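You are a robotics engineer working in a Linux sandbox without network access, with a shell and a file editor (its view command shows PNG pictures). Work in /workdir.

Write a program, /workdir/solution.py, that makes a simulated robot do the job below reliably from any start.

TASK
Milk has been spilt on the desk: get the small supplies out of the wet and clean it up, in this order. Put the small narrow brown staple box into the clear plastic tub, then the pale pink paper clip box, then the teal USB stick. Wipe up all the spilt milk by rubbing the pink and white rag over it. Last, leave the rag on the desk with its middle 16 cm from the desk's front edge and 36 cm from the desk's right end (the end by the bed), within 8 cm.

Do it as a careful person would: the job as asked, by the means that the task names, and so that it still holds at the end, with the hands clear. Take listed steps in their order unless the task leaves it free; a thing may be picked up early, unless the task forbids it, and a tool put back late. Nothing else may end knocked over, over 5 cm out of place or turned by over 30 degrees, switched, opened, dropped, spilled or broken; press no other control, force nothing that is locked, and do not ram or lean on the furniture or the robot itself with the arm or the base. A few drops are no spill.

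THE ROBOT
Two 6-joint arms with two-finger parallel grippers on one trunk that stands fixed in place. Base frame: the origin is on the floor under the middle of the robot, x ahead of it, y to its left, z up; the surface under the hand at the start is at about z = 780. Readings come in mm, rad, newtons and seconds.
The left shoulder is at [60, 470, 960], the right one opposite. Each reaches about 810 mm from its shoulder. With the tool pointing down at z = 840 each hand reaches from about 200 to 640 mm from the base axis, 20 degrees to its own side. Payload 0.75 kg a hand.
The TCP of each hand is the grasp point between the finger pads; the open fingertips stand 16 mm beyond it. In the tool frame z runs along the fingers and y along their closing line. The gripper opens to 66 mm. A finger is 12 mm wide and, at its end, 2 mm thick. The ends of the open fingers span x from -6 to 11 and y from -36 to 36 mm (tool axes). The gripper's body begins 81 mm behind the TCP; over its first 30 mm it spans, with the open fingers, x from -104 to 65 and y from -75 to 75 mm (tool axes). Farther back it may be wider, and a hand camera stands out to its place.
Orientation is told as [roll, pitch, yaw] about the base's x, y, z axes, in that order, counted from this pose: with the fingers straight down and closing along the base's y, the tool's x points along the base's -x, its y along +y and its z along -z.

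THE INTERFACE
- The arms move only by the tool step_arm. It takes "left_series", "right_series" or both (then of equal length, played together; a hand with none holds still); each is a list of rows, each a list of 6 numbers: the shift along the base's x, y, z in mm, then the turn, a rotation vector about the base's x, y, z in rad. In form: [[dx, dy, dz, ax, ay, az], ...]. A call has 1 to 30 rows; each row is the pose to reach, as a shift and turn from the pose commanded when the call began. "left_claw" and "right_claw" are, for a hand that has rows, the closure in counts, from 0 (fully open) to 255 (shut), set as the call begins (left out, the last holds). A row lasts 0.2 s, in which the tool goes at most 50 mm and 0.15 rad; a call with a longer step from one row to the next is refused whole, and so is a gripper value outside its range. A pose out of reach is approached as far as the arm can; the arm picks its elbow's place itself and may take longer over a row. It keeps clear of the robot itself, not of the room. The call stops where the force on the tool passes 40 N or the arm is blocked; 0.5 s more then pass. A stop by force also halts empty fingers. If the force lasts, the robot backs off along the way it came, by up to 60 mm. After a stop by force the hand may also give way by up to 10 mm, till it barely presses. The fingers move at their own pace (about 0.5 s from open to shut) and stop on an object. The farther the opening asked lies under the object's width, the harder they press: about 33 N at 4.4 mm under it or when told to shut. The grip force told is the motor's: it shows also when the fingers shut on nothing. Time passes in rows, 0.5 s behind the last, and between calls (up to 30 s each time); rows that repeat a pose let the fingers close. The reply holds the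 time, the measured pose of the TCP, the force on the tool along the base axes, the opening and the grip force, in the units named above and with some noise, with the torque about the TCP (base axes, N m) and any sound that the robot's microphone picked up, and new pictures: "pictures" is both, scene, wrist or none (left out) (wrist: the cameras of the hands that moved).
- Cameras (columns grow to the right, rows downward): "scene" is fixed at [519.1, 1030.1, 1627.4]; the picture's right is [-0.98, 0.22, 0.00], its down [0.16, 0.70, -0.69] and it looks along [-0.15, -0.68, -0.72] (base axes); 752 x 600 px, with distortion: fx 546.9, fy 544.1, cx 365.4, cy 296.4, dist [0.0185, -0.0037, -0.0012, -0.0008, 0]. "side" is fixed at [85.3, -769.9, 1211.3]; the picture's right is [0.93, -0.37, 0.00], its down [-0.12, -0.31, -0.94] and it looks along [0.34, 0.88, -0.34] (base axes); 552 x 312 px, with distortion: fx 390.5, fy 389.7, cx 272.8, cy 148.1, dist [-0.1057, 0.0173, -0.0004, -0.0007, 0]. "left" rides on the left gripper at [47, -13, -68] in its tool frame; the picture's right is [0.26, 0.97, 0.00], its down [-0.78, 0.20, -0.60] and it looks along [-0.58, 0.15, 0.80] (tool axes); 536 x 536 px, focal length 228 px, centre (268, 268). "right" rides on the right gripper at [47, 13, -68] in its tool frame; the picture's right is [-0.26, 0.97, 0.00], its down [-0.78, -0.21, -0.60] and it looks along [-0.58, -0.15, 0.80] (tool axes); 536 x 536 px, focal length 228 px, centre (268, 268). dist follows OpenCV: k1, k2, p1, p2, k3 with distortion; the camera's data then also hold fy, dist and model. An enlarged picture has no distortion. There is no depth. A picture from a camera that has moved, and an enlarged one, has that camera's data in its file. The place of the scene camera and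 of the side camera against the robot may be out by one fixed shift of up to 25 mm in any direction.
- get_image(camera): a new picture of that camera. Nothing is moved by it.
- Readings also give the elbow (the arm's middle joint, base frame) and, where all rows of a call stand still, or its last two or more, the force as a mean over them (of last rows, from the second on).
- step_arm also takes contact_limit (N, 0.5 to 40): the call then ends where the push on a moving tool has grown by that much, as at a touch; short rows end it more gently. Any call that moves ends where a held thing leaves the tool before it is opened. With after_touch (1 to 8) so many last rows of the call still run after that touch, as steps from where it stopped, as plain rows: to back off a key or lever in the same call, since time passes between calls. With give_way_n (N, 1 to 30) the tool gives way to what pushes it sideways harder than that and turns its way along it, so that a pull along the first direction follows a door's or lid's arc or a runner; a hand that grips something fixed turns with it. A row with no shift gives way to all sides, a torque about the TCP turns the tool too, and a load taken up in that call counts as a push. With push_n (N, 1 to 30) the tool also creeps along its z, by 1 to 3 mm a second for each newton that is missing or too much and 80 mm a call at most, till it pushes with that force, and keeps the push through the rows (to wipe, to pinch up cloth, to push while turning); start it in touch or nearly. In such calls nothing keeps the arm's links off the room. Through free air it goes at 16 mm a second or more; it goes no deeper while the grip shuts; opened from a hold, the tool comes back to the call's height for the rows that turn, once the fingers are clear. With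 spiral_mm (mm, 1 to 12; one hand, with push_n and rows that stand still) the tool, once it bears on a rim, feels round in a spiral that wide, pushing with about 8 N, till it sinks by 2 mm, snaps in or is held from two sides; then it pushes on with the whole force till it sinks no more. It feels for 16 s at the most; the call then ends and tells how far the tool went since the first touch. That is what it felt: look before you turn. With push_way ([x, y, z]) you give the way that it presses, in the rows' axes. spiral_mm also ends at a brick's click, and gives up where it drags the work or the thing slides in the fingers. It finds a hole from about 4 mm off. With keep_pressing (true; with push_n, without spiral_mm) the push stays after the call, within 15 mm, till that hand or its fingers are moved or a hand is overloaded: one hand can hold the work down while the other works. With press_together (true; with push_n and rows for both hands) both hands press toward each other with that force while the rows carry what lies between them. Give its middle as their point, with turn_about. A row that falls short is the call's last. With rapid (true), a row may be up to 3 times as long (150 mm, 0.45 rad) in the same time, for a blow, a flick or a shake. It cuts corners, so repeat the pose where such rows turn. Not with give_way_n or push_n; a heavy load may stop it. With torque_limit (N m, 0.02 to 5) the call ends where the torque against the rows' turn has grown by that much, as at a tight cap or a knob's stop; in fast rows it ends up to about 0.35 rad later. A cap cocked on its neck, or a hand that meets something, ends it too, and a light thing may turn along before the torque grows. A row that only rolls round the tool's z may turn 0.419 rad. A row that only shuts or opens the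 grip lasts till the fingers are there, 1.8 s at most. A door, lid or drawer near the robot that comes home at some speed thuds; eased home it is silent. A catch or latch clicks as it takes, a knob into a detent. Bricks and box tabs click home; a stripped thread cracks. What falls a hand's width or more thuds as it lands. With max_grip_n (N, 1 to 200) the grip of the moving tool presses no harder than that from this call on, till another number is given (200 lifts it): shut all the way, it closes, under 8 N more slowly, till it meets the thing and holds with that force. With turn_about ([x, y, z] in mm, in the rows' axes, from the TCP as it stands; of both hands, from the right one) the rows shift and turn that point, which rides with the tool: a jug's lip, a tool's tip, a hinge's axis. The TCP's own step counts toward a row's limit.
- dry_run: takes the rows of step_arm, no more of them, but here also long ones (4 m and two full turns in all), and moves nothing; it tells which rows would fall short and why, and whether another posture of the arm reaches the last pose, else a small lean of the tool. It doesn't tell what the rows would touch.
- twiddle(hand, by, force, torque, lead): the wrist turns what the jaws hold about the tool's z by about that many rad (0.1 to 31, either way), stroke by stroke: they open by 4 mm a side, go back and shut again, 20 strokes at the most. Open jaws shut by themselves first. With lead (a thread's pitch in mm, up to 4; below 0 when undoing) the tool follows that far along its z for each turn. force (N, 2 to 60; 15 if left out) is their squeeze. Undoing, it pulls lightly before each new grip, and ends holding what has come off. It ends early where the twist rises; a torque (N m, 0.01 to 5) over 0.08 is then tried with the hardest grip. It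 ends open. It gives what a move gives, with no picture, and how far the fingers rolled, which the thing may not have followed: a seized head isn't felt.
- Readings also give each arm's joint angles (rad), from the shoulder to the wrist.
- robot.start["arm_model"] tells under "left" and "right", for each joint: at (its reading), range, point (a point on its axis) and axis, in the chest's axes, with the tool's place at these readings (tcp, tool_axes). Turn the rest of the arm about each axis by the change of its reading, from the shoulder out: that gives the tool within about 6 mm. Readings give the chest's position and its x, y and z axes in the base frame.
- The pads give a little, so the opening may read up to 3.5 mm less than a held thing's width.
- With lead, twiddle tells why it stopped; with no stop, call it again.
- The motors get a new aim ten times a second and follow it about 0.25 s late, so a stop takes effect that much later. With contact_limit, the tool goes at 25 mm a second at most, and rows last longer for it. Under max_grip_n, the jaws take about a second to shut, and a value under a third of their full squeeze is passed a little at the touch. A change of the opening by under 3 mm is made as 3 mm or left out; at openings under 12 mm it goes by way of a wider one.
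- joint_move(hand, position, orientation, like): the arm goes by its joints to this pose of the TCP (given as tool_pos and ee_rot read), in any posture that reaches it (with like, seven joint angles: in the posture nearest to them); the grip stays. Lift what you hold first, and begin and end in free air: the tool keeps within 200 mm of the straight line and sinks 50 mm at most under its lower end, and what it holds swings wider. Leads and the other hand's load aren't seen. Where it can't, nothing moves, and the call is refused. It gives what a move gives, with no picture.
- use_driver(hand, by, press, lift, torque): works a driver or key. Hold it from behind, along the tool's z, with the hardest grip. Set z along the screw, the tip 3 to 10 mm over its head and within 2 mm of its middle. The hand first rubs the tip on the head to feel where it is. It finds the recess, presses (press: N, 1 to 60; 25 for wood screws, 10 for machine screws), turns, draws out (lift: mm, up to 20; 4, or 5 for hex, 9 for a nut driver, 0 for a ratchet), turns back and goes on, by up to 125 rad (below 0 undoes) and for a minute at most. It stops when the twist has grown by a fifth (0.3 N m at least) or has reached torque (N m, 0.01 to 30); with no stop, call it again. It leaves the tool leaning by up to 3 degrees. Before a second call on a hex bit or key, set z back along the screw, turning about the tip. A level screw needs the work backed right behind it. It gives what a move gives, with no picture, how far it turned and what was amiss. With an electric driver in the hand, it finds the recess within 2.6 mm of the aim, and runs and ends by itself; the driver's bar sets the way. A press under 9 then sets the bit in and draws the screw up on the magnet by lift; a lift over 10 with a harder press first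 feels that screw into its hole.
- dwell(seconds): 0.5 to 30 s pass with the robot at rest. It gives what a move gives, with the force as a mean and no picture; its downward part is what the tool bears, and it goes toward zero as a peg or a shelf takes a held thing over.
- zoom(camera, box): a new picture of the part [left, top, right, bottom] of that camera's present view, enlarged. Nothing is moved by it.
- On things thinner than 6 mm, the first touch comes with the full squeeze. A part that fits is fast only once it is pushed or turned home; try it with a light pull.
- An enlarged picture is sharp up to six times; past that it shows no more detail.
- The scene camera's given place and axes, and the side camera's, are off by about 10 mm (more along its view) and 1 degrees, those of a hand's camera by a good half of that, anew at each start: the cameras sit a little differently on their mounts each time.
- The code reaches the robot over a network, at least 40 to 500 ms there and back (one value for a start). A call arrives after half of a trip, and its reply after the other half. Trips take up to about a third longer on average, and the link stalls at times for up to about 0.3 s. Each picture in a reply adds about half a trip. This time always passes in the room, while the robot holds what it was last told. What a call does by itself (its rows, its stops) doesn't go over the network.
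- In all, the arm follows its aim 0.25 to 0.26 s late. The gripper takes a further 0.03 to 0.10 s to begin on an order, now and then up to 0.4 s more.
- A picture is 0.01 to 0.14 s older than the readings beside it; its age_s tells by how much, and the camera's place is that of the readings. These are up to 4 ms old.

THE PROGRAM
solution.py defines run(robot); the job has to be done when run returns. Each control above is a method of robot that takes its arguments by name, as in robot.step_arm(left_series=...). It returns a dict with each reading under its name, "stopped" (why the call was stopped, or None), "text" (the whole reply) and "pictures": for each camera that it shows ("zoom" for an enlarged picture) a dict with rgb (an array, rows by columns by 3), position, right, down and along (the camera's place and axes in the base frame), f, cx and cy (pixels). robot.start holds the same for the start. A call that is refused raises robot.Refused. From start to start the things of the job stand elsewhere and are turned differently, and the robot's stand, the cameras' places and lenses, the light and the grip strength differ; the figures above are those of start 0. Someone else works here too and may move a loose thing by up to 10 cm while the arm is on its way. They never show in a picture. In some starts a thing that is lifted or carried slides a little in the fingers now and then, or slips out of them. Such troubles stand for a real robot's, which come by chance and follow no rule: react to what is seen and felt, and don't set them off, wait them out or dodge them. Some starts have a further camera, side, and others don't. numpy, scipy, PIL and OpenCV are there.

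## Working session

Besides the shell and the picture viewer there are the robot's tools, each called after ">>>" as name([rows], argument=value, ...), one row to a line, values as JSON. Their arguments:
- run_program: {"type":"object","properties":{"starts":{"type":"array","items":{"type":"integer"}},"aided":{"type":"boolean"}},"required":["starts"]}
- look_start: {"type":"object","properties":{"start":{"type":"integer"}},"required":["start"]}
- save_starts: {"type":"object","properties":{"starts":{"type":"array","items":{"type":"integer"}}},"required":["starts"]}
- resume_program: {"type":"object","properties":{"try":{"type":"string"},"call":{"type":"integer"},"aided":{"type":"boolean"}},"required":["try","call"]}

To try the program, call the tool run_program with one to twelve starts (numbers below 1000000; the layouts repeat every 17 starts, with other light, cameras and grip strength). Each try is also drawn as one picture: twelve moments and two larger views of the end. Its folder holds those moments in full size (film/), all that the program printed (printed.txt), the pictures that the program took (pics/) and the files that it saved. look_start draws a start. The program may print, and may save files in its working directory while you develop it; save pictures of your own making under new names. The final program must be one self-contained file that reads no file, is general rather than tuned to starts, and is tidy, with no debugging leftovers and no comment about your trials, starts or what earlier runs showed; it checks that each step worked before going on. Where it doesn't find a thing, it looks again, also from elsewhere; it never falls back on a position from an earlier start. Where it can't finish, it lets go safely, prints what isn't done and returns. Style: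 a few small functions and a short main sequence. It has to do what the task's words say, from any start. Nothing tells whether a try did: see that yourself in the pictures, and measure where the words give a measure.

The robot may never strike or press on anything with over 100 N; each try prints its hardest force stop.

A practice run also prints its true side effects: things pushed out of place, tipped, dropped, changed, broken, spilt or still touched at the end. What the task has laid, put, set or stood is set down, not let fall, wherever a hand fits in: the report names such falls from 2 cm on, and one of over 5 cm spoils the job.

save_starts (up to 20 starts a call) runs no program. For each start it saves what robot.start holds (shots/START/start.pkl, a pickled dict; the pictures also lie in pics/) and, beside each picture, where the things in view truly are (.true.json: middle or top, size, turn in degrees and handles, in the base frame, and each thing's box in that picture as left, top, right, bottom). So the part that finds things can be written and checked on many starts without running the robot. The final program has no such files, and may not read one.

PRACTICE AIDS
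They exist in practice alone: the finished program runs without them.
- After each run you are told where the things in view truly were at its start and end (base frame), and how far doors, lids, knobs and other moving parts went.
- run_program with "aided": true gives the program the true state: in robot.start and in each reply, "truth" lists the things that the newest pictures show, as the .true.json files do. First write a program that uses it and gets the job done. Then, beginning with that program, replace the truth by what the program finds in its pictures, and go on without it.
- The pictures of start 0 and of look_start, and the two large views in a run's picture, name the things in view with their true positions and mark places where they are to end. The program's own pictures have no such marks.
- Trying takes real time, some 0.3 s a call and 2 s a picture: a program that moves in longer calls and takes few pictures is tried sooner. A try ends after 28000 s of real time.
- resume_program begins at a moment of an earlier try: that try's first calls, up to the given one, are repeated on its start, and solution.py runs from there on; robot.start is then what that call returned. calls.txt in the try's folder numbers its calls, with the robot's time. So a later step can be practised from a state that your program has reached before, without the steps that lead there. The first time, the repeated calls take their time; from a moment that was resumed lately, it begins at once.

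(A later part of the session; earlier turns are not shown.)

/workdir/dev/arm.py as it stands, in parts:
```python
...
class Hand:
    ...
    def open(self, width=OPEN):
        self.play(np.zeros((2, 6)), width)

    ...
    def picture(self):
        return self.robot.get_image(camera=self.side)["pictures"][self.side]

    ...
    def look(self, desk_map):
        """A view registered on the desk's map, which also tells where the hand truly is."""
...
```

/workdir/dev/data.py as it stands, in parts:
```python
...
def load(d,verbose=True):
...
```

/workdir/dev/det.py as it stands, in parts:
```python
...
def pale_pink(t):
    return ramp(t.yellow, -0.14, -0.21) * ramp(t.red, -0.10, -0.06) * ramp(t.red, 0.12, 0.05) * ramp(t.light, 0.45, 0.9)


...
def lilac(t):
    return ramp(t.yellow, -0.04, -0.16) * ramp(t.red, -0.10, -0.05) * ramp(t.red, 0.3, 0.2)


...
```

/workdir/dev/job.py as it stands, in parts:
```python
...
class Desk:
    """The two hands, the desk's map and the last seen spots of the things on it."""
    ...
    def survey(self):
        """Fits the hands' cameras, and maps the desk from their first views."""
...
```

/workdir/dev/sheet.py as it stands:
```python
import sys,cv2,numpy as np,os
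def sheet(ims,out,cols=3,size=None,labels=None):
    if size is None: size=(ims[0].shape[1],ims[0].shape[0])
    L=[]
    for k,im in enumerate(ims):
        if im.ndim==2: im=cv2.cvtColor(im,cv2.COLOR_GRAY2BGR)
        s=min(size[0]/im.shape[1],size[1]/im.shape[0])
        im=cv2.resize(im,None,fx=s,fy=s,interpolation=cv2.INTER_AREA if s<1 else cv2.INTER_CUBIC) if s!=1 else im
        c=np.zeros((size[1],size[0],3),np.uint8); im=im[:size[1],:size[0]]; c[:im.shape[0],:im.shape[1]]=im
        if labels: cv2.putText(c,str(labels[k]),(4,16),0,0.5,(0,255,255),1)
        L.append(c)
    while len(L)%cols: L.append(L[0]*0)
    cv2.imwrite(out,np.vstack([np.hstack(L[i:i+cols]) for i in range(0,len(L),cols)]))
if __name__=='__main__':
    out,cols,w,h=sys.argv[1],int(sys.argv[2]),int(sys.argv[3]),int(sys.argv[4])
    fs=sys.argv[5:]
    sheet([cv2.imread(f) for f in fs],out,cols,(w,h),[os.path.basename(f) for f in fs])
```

View /workdir/runs/007_start5/film.png

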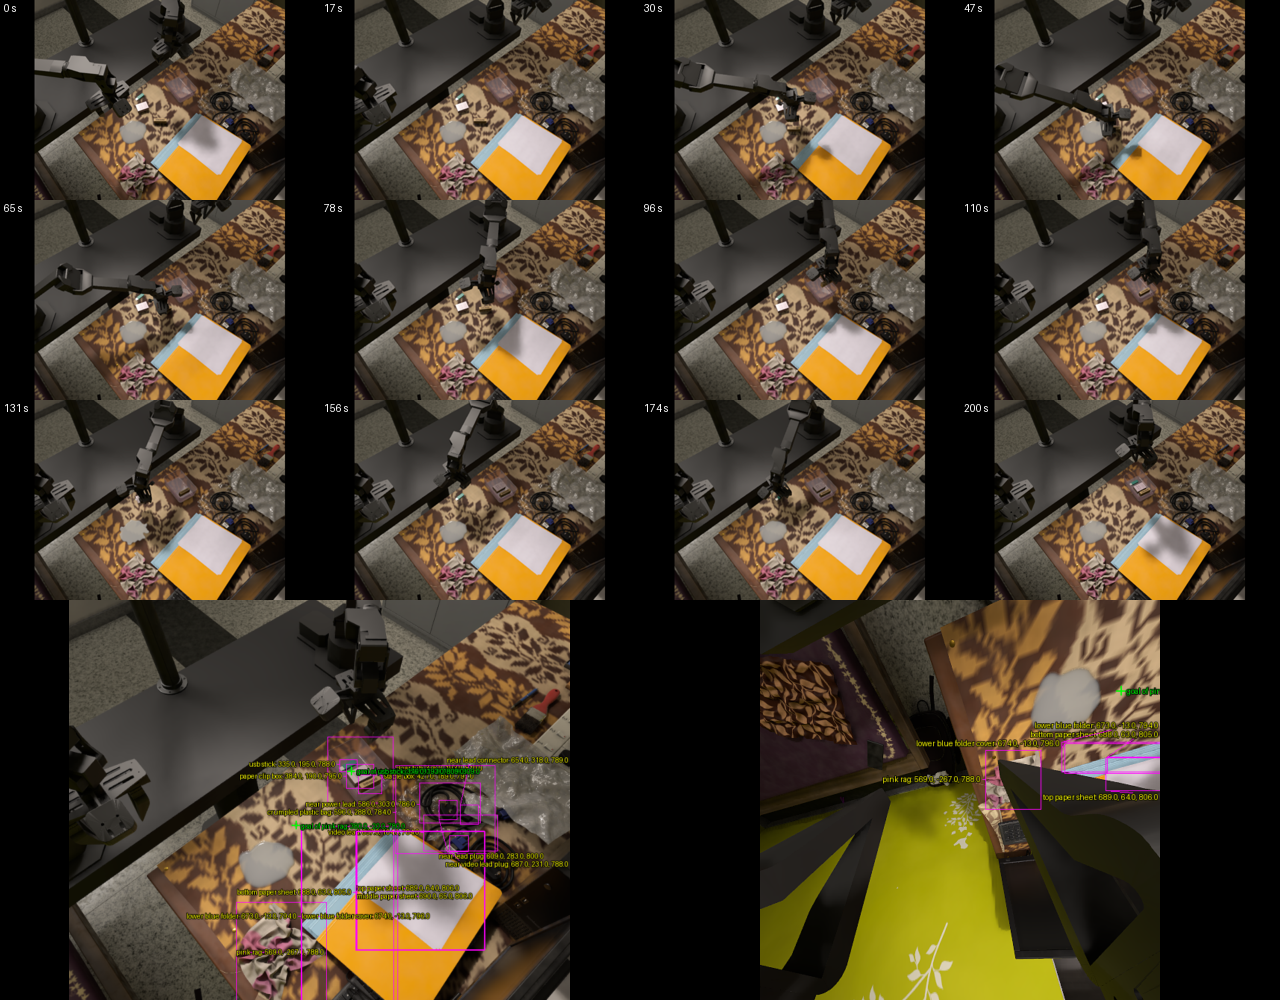

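```bash
cd /workdir; cat > dev/calls.py <<'E'
import pickle,sys,numpy as np
d=sys.argv[1]; a,b=int(sys.argv[2]),int(sys.argv[3])
L=pickle.load(open(d+'/log.pkl','rb'))
for i,(n,k,o) in enumerate(L):
    if not a<=i<=b: continue
    if n!='step_arm':
        print(i,n,k,[(t['name'][:5],t['centre']) for t in o.get('truth',[]) if t['name'] in('staple box','paper clip box','usb stick','clear tub','pink rag')] if len(sys.argv)>4 else ''); continue
    h='left' if 'left_series' in k else 'right'; r=np.array(k[h+'_series'])
    print(i,h[0],len(r),r[-1,:3].round().astype(int),np.degrees(r[-1,3:]).round().astype(int),{x.replace(h+'_',''):y for x,y in k.items() if 'series' not in x and x!='push_way'} or '','->',o[h+'_tool_pos'],'w',o[h+'_width'],o[h+'_finger_force'],'F',np.round(o[h+'_force']).astype(int),o['time_s'],(o['stopped'] or '')[:60],[x for x in o['text'].split('\n') if 'sound' in x or 'short' in x or 'hear' in x] or '')
E
python3 dev/calls.py runs/007_start3 17 70 t; python3 dev/calls.py runs/007_start3 84 87;  python3 dev/calls.py runs/007_start3 110 145
```

```text
17 l 11 [  56 -379 -178] [0 1 9]  -> [352.7, 8.7, 898.5] w 66.0 0.0 F [-13  22  -5] 18.4  
18 l 1 [ 6 -5  2] [-1  1  0]  -> [356.6, 0.5, 899.7] w 66.0 0.1 F [-15  24  -3] 19.1  
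19 get_image {'camera': 'left'} [('stapl', [357.0, 2.0, 793.0]), ('clear', [309.0, 257.0, 810.0]), ('paper', [323.0, 90.0, 791.0]), ('usb s', [275.0, -1.0, 784.0]), ('pink ', [569.0, -267.0, 788.0])]
20 l 2 [  3   0 -46] [ 1 -1 -3]  -> [361.5, -0.0, 859.3] w 66.0 0.1 F [ 3 -4  5] 20.5  
21 l 1 [-2  1 -6] [ 0  0 -1]  -> [360.1, 2.5, 850.1] w 66.0 0.1 F [ 4 -7  4] 21.2  
22 l 1 [-1 -2  4] [0 0 0]  -> [358.3, 1.9, 850.0] w 66.0 0.1 F [-13  22  -2] 22.0  
23 get_image {'camera': 'left'} [('stapl', [357.0, 2.0, 793.0]), ('clear', [309.0, 257.0, 810.0]), ('paper', [323.0, 90.0, 791.0]), ('usb s', [275.0, -1.0, 784.0]), ('pink ', [569.0, -267.0, 788.0])]
24 l 1 [ -1  -1 -22] [0 0 1]  -> [358.1, -0.9, 835.1] w 66.0 0.0 F [ 3 -4  5] 23.1  
25 l 1 [-1  2 -7] [0 0 0]  -> [356.3, 2.0, 825.4] w 66.0 0.1 F [ 5 -6  4] 23.8  
26 l 2 [0 0 0] [0 0 0] {'claw': 104} -> [355.6, 2.9, 824.0] w 39.0 0.1 F [-6 12  3] 25.0  
27 l 2 [  2  -2 -21] [0 0 0]  -> [357.3, -0.7, 807.2] w 39.0 0.0 F [ 2 -4  5] 26.1  
28 l 1 [ 0  2 -4] [1 0 0]  -> [355.6, 1.9, 799.5] w 39.0 0.0 F [-11  16   2] 26.9  
29 l 1 [ 2 -1  4] [0 0 0]  -> [355.7, 1.7, 801.7] w 39.0 0.1 F [-15  22   1] 27.6  
30 l 4 [0 0 0] [0 0 0] {'max_grip_n': 12, 'claw': 255} -> [358.0, 1.8, 801.3] w 14.2 9.7 F [ 8 -9  4] 30.8  
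31 l 4 [-1 -1 97] [0 0 0]  -> [356.2, 3.0, 873.4] w 14.5 10.2 F [-1  1 -8] 32.2  
32 l 1 [ 1 -2 25] [-2 -2  0]  -> [358.6, -0.1, 901.2] w 14.2 9.9 F [-1  1 -7] 33.2  
33 l 13 [-88 257  -3] [   0    0 -101]  -> [271.6, 253.1, 920.4] w 14.2 10.0 F [10 -9  0] 36.3  
34 l 1 [ -1   4 -22] [ 3 -4  0]  -> [270.8, 258.6, 902.6] w 14.2 10.1 F [ 7 -6  1] 37.1  
35 get_image {'camera': 'left'} [('stapl', [270.0, 260.0, 881.0]), ('clear', [309.0, 257.0, 810.0]), ('paper', [323.0, 90.0, 791.0]), ('usb s', [275.0, -1.0, 784.0]), ('pink ', [569.0, -267.0, 788.0])]
36 l 1 [ -1   0 -29] [ 0 -1  0]  -> [270.6, 258.0, 879.2] w 14.2 9.6 F [3 0 7] 38.1  
37 l 1 [-1  0 -6] [0 1 0]  -> [269.5, 258.4, 872.1] w 14.2 9.8 F [0 0 6] 38.9  
38 l 5 [  1   0 -49] [0 0 0]  -> [270.5, 257.1, 823.1] w 14.2 9.5 F [ 2 -2  7] 40.5  
39 l 8 [0 0 0] [0 0 0] {'push_n': 3} -> [270.6, 256.9, 821.3] w 14.2 10.1 F [ 2 -1 10] 42.6  
40 l 2 [0 0 0] [0 0 0] {'claw': 165} -> [270.3, 257.3, 820.4] w 23.2 0.0 F [-1  0  6] 43.8  
41 l 2 [ 0  1 78] [0 0 0]  -> [266.5, 261.6, 886.1] w 23.2 0.1 F [ -2   0 -10] 44.8  
42 l 1 [ 4 -3 12] [-1 -1  0]  -> [269.8, 258.2, 898.9] w 23.2 0.0 F [ -1   0 -11] 45.5  
43 l 2 [0 0 0] [0 0 0] {'claw': 0} -> [270.2, 257.9, 900.1] w 66.0 0.0 F [ 2 -3 -8] 46.9  
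44 l 4 [ 55 -60 131] [0 0 0]  -> [327.8, 196.7, 1034.0] w 66.0 0.0 F [-10  11  -8] 48.3  
45 get_image {'camera': 'left'} [('stapl', [269.0, 259.0, 797.0]), ('clear', [309.0, 257.0, 810.0]), ('paper', [323.0, 90.0, 791.0]), ('usb s', [275.0, -1.0, 784.0]), ('pink ', [569.0, -267.0, 788.0])]
46 l 14 [  -2 -107 -133] [  0   2 111]  -> [324.9, 92.9, 902.4] w 66.0 0.0 F [-9 14  0] 52.1  
47 get_image {'camera': 'left'} [('stapl', [269.0, 259.0, 797.0]), ('clear', [309.0, 257.0, 810.0]), ('paper', [323.0, 90.0, 791.0]), ('usb s', [275.0, -1.0, 784.0]), ('pink ', [569.0, -267.0, 788.0])]
48 l 2 [ -1  -4 -49] [-2 -2  0]  -> [326.1, 85.0, 858.5] w 66.0 0.0 F [ 3 -2  6] 53.4  
49 l 1 [-2  4 -5] [ 1  0 -1]  -> [325.0, 88.7, 852.8] w 66.0 0.0 F [ 2 -3  6] 54.1  
50 get_image {'camera': 'left'} [('stapl', [269.0, 259.0, 797.0]), ('clear', [309.0, 257.0, 810.0]), ('paper', [323.0, 90.0, 791.0]), ('usb s', [275.0, -1.0, 784.0]), ('pink ', [569.0, -267.0, 788.0])]
51 l 1 [ -2   0 -24] [0 0 0]  -> [322.4, 89.6, 829.8] w 66.0 0.1 F [ 2 -2  5] 55.2  
52 l 2 [0 0 0] [0 0 0] {'claw': 7} -> [322.4, 89.5, 829.2] w 66.0 0.1 F [ 2 -3  6] 56.2  
53 l 2 [  1  -1 -25] [0 0 0]  -> [323.3, 88.2, 803.7] w 66.0 0.0 F [ 2 -3  6] 57.1  
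54 l 4 [0 0 0] [0 0 0] {'max_grip_n': 12, 'claw': 255} -> [321.9, 88.7, 800.2] w 0.0 23.4 F [-3  3  3] 62.3  
55 l 3 [ 1  0 99] [0 0 1]  -> [320.7, 91.6, 879.6] w 0.0 23.7 F [-2  1 -9] 63.5  
56 l 1 [ 3 -3 19] [-2 -1  0]  -> [322.9, 88.7, 898.9] w 0.0 23.2 F [ 2 -2 -9] 64.3  
57 l 2 [0 0 0] [0 0 0] {'claw': 0} -> [322.9, 88.7, 900.3] w 66.0 0.1 F [ 3 -5 -6] 65.7  
58 l 10 [ 33 -20 145] [ -2  -5 -74]  -> [357.3, 65.1, 1060.7] w 66.0 0.0 F [-16  18 -12] 68.3  
59 get_image {'camera': 'left'} [('stapl', [269.0, 259.0, 797.0]), ('clear', [309.0, 257.0, 810.0]), ('paper', [367.0, 39.0, 791.0]), ('usb s', [275.0, -1.0, 784.0]), ('pink ', [569.0, -267.0, 788.0])]
60 l 10 [  12  -27 -160] [ 6  5 76]  -> [368.8, 43.1, 899.4] w 66.0 0.0 F [-13  19  -2] 71.2  
61 get_image {'camera': 'left'} [('stapl', [269.0, 259.0, 797.0]), ('clear', [309.0, 257.0, 810.0]), ('paper', [367.0, 39.0, 791.0]), ('usb s', [275.0, -1.0, 784.0]), ('pink ', [569.0, -267.0, 788.0])]
62 l 2 [ -2  -6 -46] [-2 -2  1]  -> [369.6, 33.8, 858.2] w 66.0 0.0 F [ 3 -4  6] 72.7  
63 l 1 [-2  3 -5] [1 0 0]  -> [367.9, 35.2, 853.4] w 66.0 0.0 F [0 0 4] 73.5  
64 get_image {'camera': 'left'} [('stapl', [269.0, 259.0, 797.0]), ('clear', [309.0, 257.0, 810.0]), ('paper', [367.0, 39.0, 791.0]), ('usb s', [275.0, -1.0, 784.0]), ('pink ', [569.0, -267.0, 788.0])]
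65 l 1 [ -1   2 -25] [0 0 0]  -> [365.5, 38.7, 829.4] w 66.0 0.2 F [ 3 -4  6] 74.5  
66 l 2 [0 0 0] [0 0 0] {'claw': 7} -> [365.5, 38.9, 828.6] w 66.0 0.0 F [ 2 -3  5] 75.5  
67 l 2 [  2  -1 -25] [0 0 0]  -> [366.3, 37.4, 803.7] w 66.0 0.1 F [0 0 6] 76.5  
68 l 4 [0 0 0] [0 0 0] {'max_grip_n': 12, 'claw': 255} -> [367.0, 37.4, 801.4] w 39.5 9.4 F [-6  8  3] 79.9  
69 l 4 [ 0  0 97] [0 0 0]  -> [363.6, 41.2, 872.0] w 40.0 0.3 F [-2  1 -9] 81.2  
70 l 2 [ 4 -4 26] [-2 -1  0]  -> [364.7, 40.3, 878.5] w 21.5 0.0 F [ 4 -6  2] 82.4 stopped in row 1 (left hand): the held thing left the tool;  
84 l 2 [  0  -1 -24] [0 0 0]  -> [356.6, 44.3, 802.2] w 65.8 0.1 F [-6  7  5] 96.9  
85 l 4 [0 0 0] [0 0 0] {'max_grip_n': 12, 'claw': 255} -> [358.0, 43.4, 800.9] w 39.5 9.5 F [-5  6  3] 100.0  
86 l 4 [-1 -1 97] [0 0 0]  -> [356.6, 45.6, 876.5] w 18.8 0.1 F [ 6 -8  3] 102.3 stopped in row 4 (left hand): the held thing left the tool;  
87 l 1 [ 1 -3 22] [-2 -1  0]  -> [357.4, 44.4, 883.8] w 0.0 23.9 F [ 11 -14  -4] 103.3  
110 l 1 [  0  -2 -26] [-1 -1  0]  -> [311.6, 256.5, 884.2] w 39.5 9.5 F [ 3 -1  6] 130.4  
111 l 1 [ -2   1 -10] [1 1 0]  -> [309.0, 257.0, 873.8] w 39.5 9.7 F [2 0 6] 131.2  
112 l 5 [  0   0 -50] [0 0 0]  -> [308.5, 256.7, 823.5] w 39.5 9.8 F [ 2 -3  7] 132.8  
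113 l 8 [0 0 0] [0 0 0] {'push_n': 3} -> [308.4, 256.8, 813.3] w 39.5 10.4 F [ 2 -3  7] 134.9  
114 l 8 [0 0 0] [0 0 0] {'push_n': 3} -> [308.1, 256.7, 809.2] w 39.5 9.7 F [ 2 -4  9] 137.1  
115 l 8 [0 0 0] [0 0 0] {'push_n': 3} -> [308.1, 256.7, 809.0] w 39.5 9.1 F [ 3 -2  9] 139.3  
116 l 2 [0 0 0] [0 0 0] {'claw': 67} -> [308.1, 257.1, 808.7] w 48.5 0.0 F [-1  0  4] 140.5  
117 l 3 [ 1  0 90] [0 0 0]  -> [306.1, 260.7, 884.1] w 48.5 0.1 F [  0   0 -10] 141.6  
118 l 1 [ 3 -3 15] [-2 -2  0]  -> [309.7, 256.8, 899.1] w 48.5 0.0 F [ -2  -1 -10] 142.4  
119 l 2 [0 0 0] [0 0 0] {'claw': 0} -> [309.6, 256.4, 899.9] w 66.0 0.1 F [-1  0 -9] 143.6  
120 l 4 [ 16 -58 132] [0 0 0]  -> [328.4, 196.9, 1039.7] w 66.0 0.0 F [-10  11  -7] 145.0  
121 get_image {'camera': 'left'} 
122 l 7 [ -51 -192 -139] [1 1 2]  -> [277.6, 8.0, 900.3] w 66.0 0.1 F [-7 19 -2] 147.4  
123 get_image {'camera': 'left'} 
124 l 2 [  1  -4 -47] [-1  0  0]  -> [278.4, 0.3, 857.4] w 66.0 0.0 F [ 3 -4  5] 148.6  
125 l 1 [ 0  3 -4] [1 0 0]  -> [277.9, 2.2, 852.6] w 66.0 0.0 F [ 2 -4  6] 149.4  
126 get_image {'camera': 'left'} 
127 l 1 [  0   2 -24] [ 0  0 -2]  -> [277.6, 5.3, 829.7] w 66.0 0.1 F [ 1 -4  6] 150.4  
128 l 2 [0 0 0] [0 0 0] {'claw': 92} -> [277.9, 5.8, 827.9] w 41.8 0.0 F [ 2 -4  5] 152.7  
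129 l 2 [  0  -2 -27] [0 0 0]  -> [278.6, 4.1, 801.9] w 41.8 0.0 F [ 2 -3  5] 153.7  
130 l 8 [0 0 0] [0 0 0] {'push_n': 3} -> [278.4, 4.4, 795.0] w 42.0 0.4 F [-2  4  8] 155.9  
131 l 8 [0 0 0] [0 0 0] {'push_n': 3} -> [278.4, 4.4, 795.0] w 42.0 0.6 F [-1  4  9] 158.1  
132 l 4 [0 0 0] [0 0 0] {'max_grip_n': 12, 'claw': 255} -> [270.8, 3.3, 794.7] w 17.5 9.5 F [-4 -2 11] 161.8  
133 l 5 [  7   1 104] [ 0 -1  1]  -> [283.1, 10.7, 871.3] w 17.5 10.1 F [-1  1 -8] 163.4  
134 l 2 [-5 -6 27] [-2 -1 -1]  -> [280.8, 3.2, 898.9] w 17.5 9.6 F [ 0  2 -9] 164.4  
135 l 7 [ 73 250   0] [ 0  0 -1]  -> [352.4, 247.6, 915.3] w 17.5 9.6 F [ 12 -11   0] 166.5  
136 l 1 [  2   5 -17] [2 0 0]  -> [355.2, 252.0, 909.8] w 17.5 9.6 F [ 3 -1  6] 167.3  
137 l 1 [ -1   1 -11] [1 1 0]  -> [354.7, 254.0, 899.0] w 17.5 9.9 F [0 2 4] 168.1  
138 get_image {'camera': 'left'} 
139 l 1 [ -3   2 -25] [0 0 0]  -> [351.9, 256.1, 874.3] w 17.5 9.4 F [ 2 -2  6] 169.1  
140 l 6 [  0   0 -51] [0 0 0]  -> [351.3, 256.5, 822.9] w 17.5 9.5 F [ 3 -1  7] 170.9  
141 l 8 [0 0 0] [0 0 0] {'push_n': 3} -> [351.6, 255.9, 811.6] w 17.5 9.8 F [ 3 -2  7] 173.1  
142 l 8 [0 0 0] [0 0 0] {'push_n': 3} -> [351.5, 256.1, 802.5] w 17.5 9.8 F [ 3 -2  8] 175.2  
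143 l 8 [0 0 0] [0 0 0] {'push_n': 3} -> [351.4, 256.1, 799.7] w 17.5 9.6 F [ 3 -2  8] 177.4  
144 l 2 [0 0 0] [0 0 0] {'claw': 152} -> [351.5, 256.0, 800.0] w 23.2 0.0 F [ 2 -3 10] 181.2  
145 l 3 [ 0  0 99] [0 0 0]  -> [345.8, 259.4, 881.5] w 26.5 0.1 F [ 0  1 -9] 182.4  
```

```bash
cd /workdir; cat > dev/replay.py <<'E'
"""Replays a logged try up to its survey, and gives registered views of any later picture."""
import pickle,sys,importlib.util,os
sys.path.insert(0,'/workdir/dev')
import numpy as np,cv2
from sheet import sheet
import job
from job import *
job.note=lambda *a:None
def rebuild(d):
    L=pickle.load(open(d+'/log.pkl','rb'))
    class R: start=L[0][2]
    desk=Desk(R); pics=[(i,k['camera']) for i,(n,k,o) in enumerate(L) if n=='get_image']
    it=iter(pics[:8])
    desk.tour=lambda hand,take:[L[i][2]['pictures'][c] for i,c in [next(it) for _ in range(4)]]
    desk.survey()
    V={}
    for i,c in pics[8:]:
        h=getattr(desk,c); h.reply=next(o for n,k,o in L[i::-1] if n in('step_arm','start'))
        h.picture=lambda:L[i][2]['pictures'][c]
        V[i]=h.look(desk.map); V[i].truth={t['name']:t for t in L[i][2].get('truth',[])}; V[i].hand=c; V[i].width=h.width; V[i].tcp=h.pose
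    return desk,V
def shown(v):
    im=v.rgb.copy(); im[v.free==0]*=(0.5,0.5,1.0); im[v.free==0]+=(0,0,60)
    return np.clip(im,0,255).astype(np.uint8)[...,::-1].copy()
def grey(x): return (np.clip(x,0,1)*255).astype(np.uint8)
E
cat > dev/t9.py <<'E'
from replay import *
desk,V=rebuild('runs/007_start5')
ims=[]
for i in(69,97,125,108):
    v=V[i]; ims+=[shown(v),grey(lilac(v.tones)),grey(pale_pink(v.tones))]
sheet(ims,'view/a.png',6,(330,330))
E
python3 dev/t9.py
```

```text
(no output)
```

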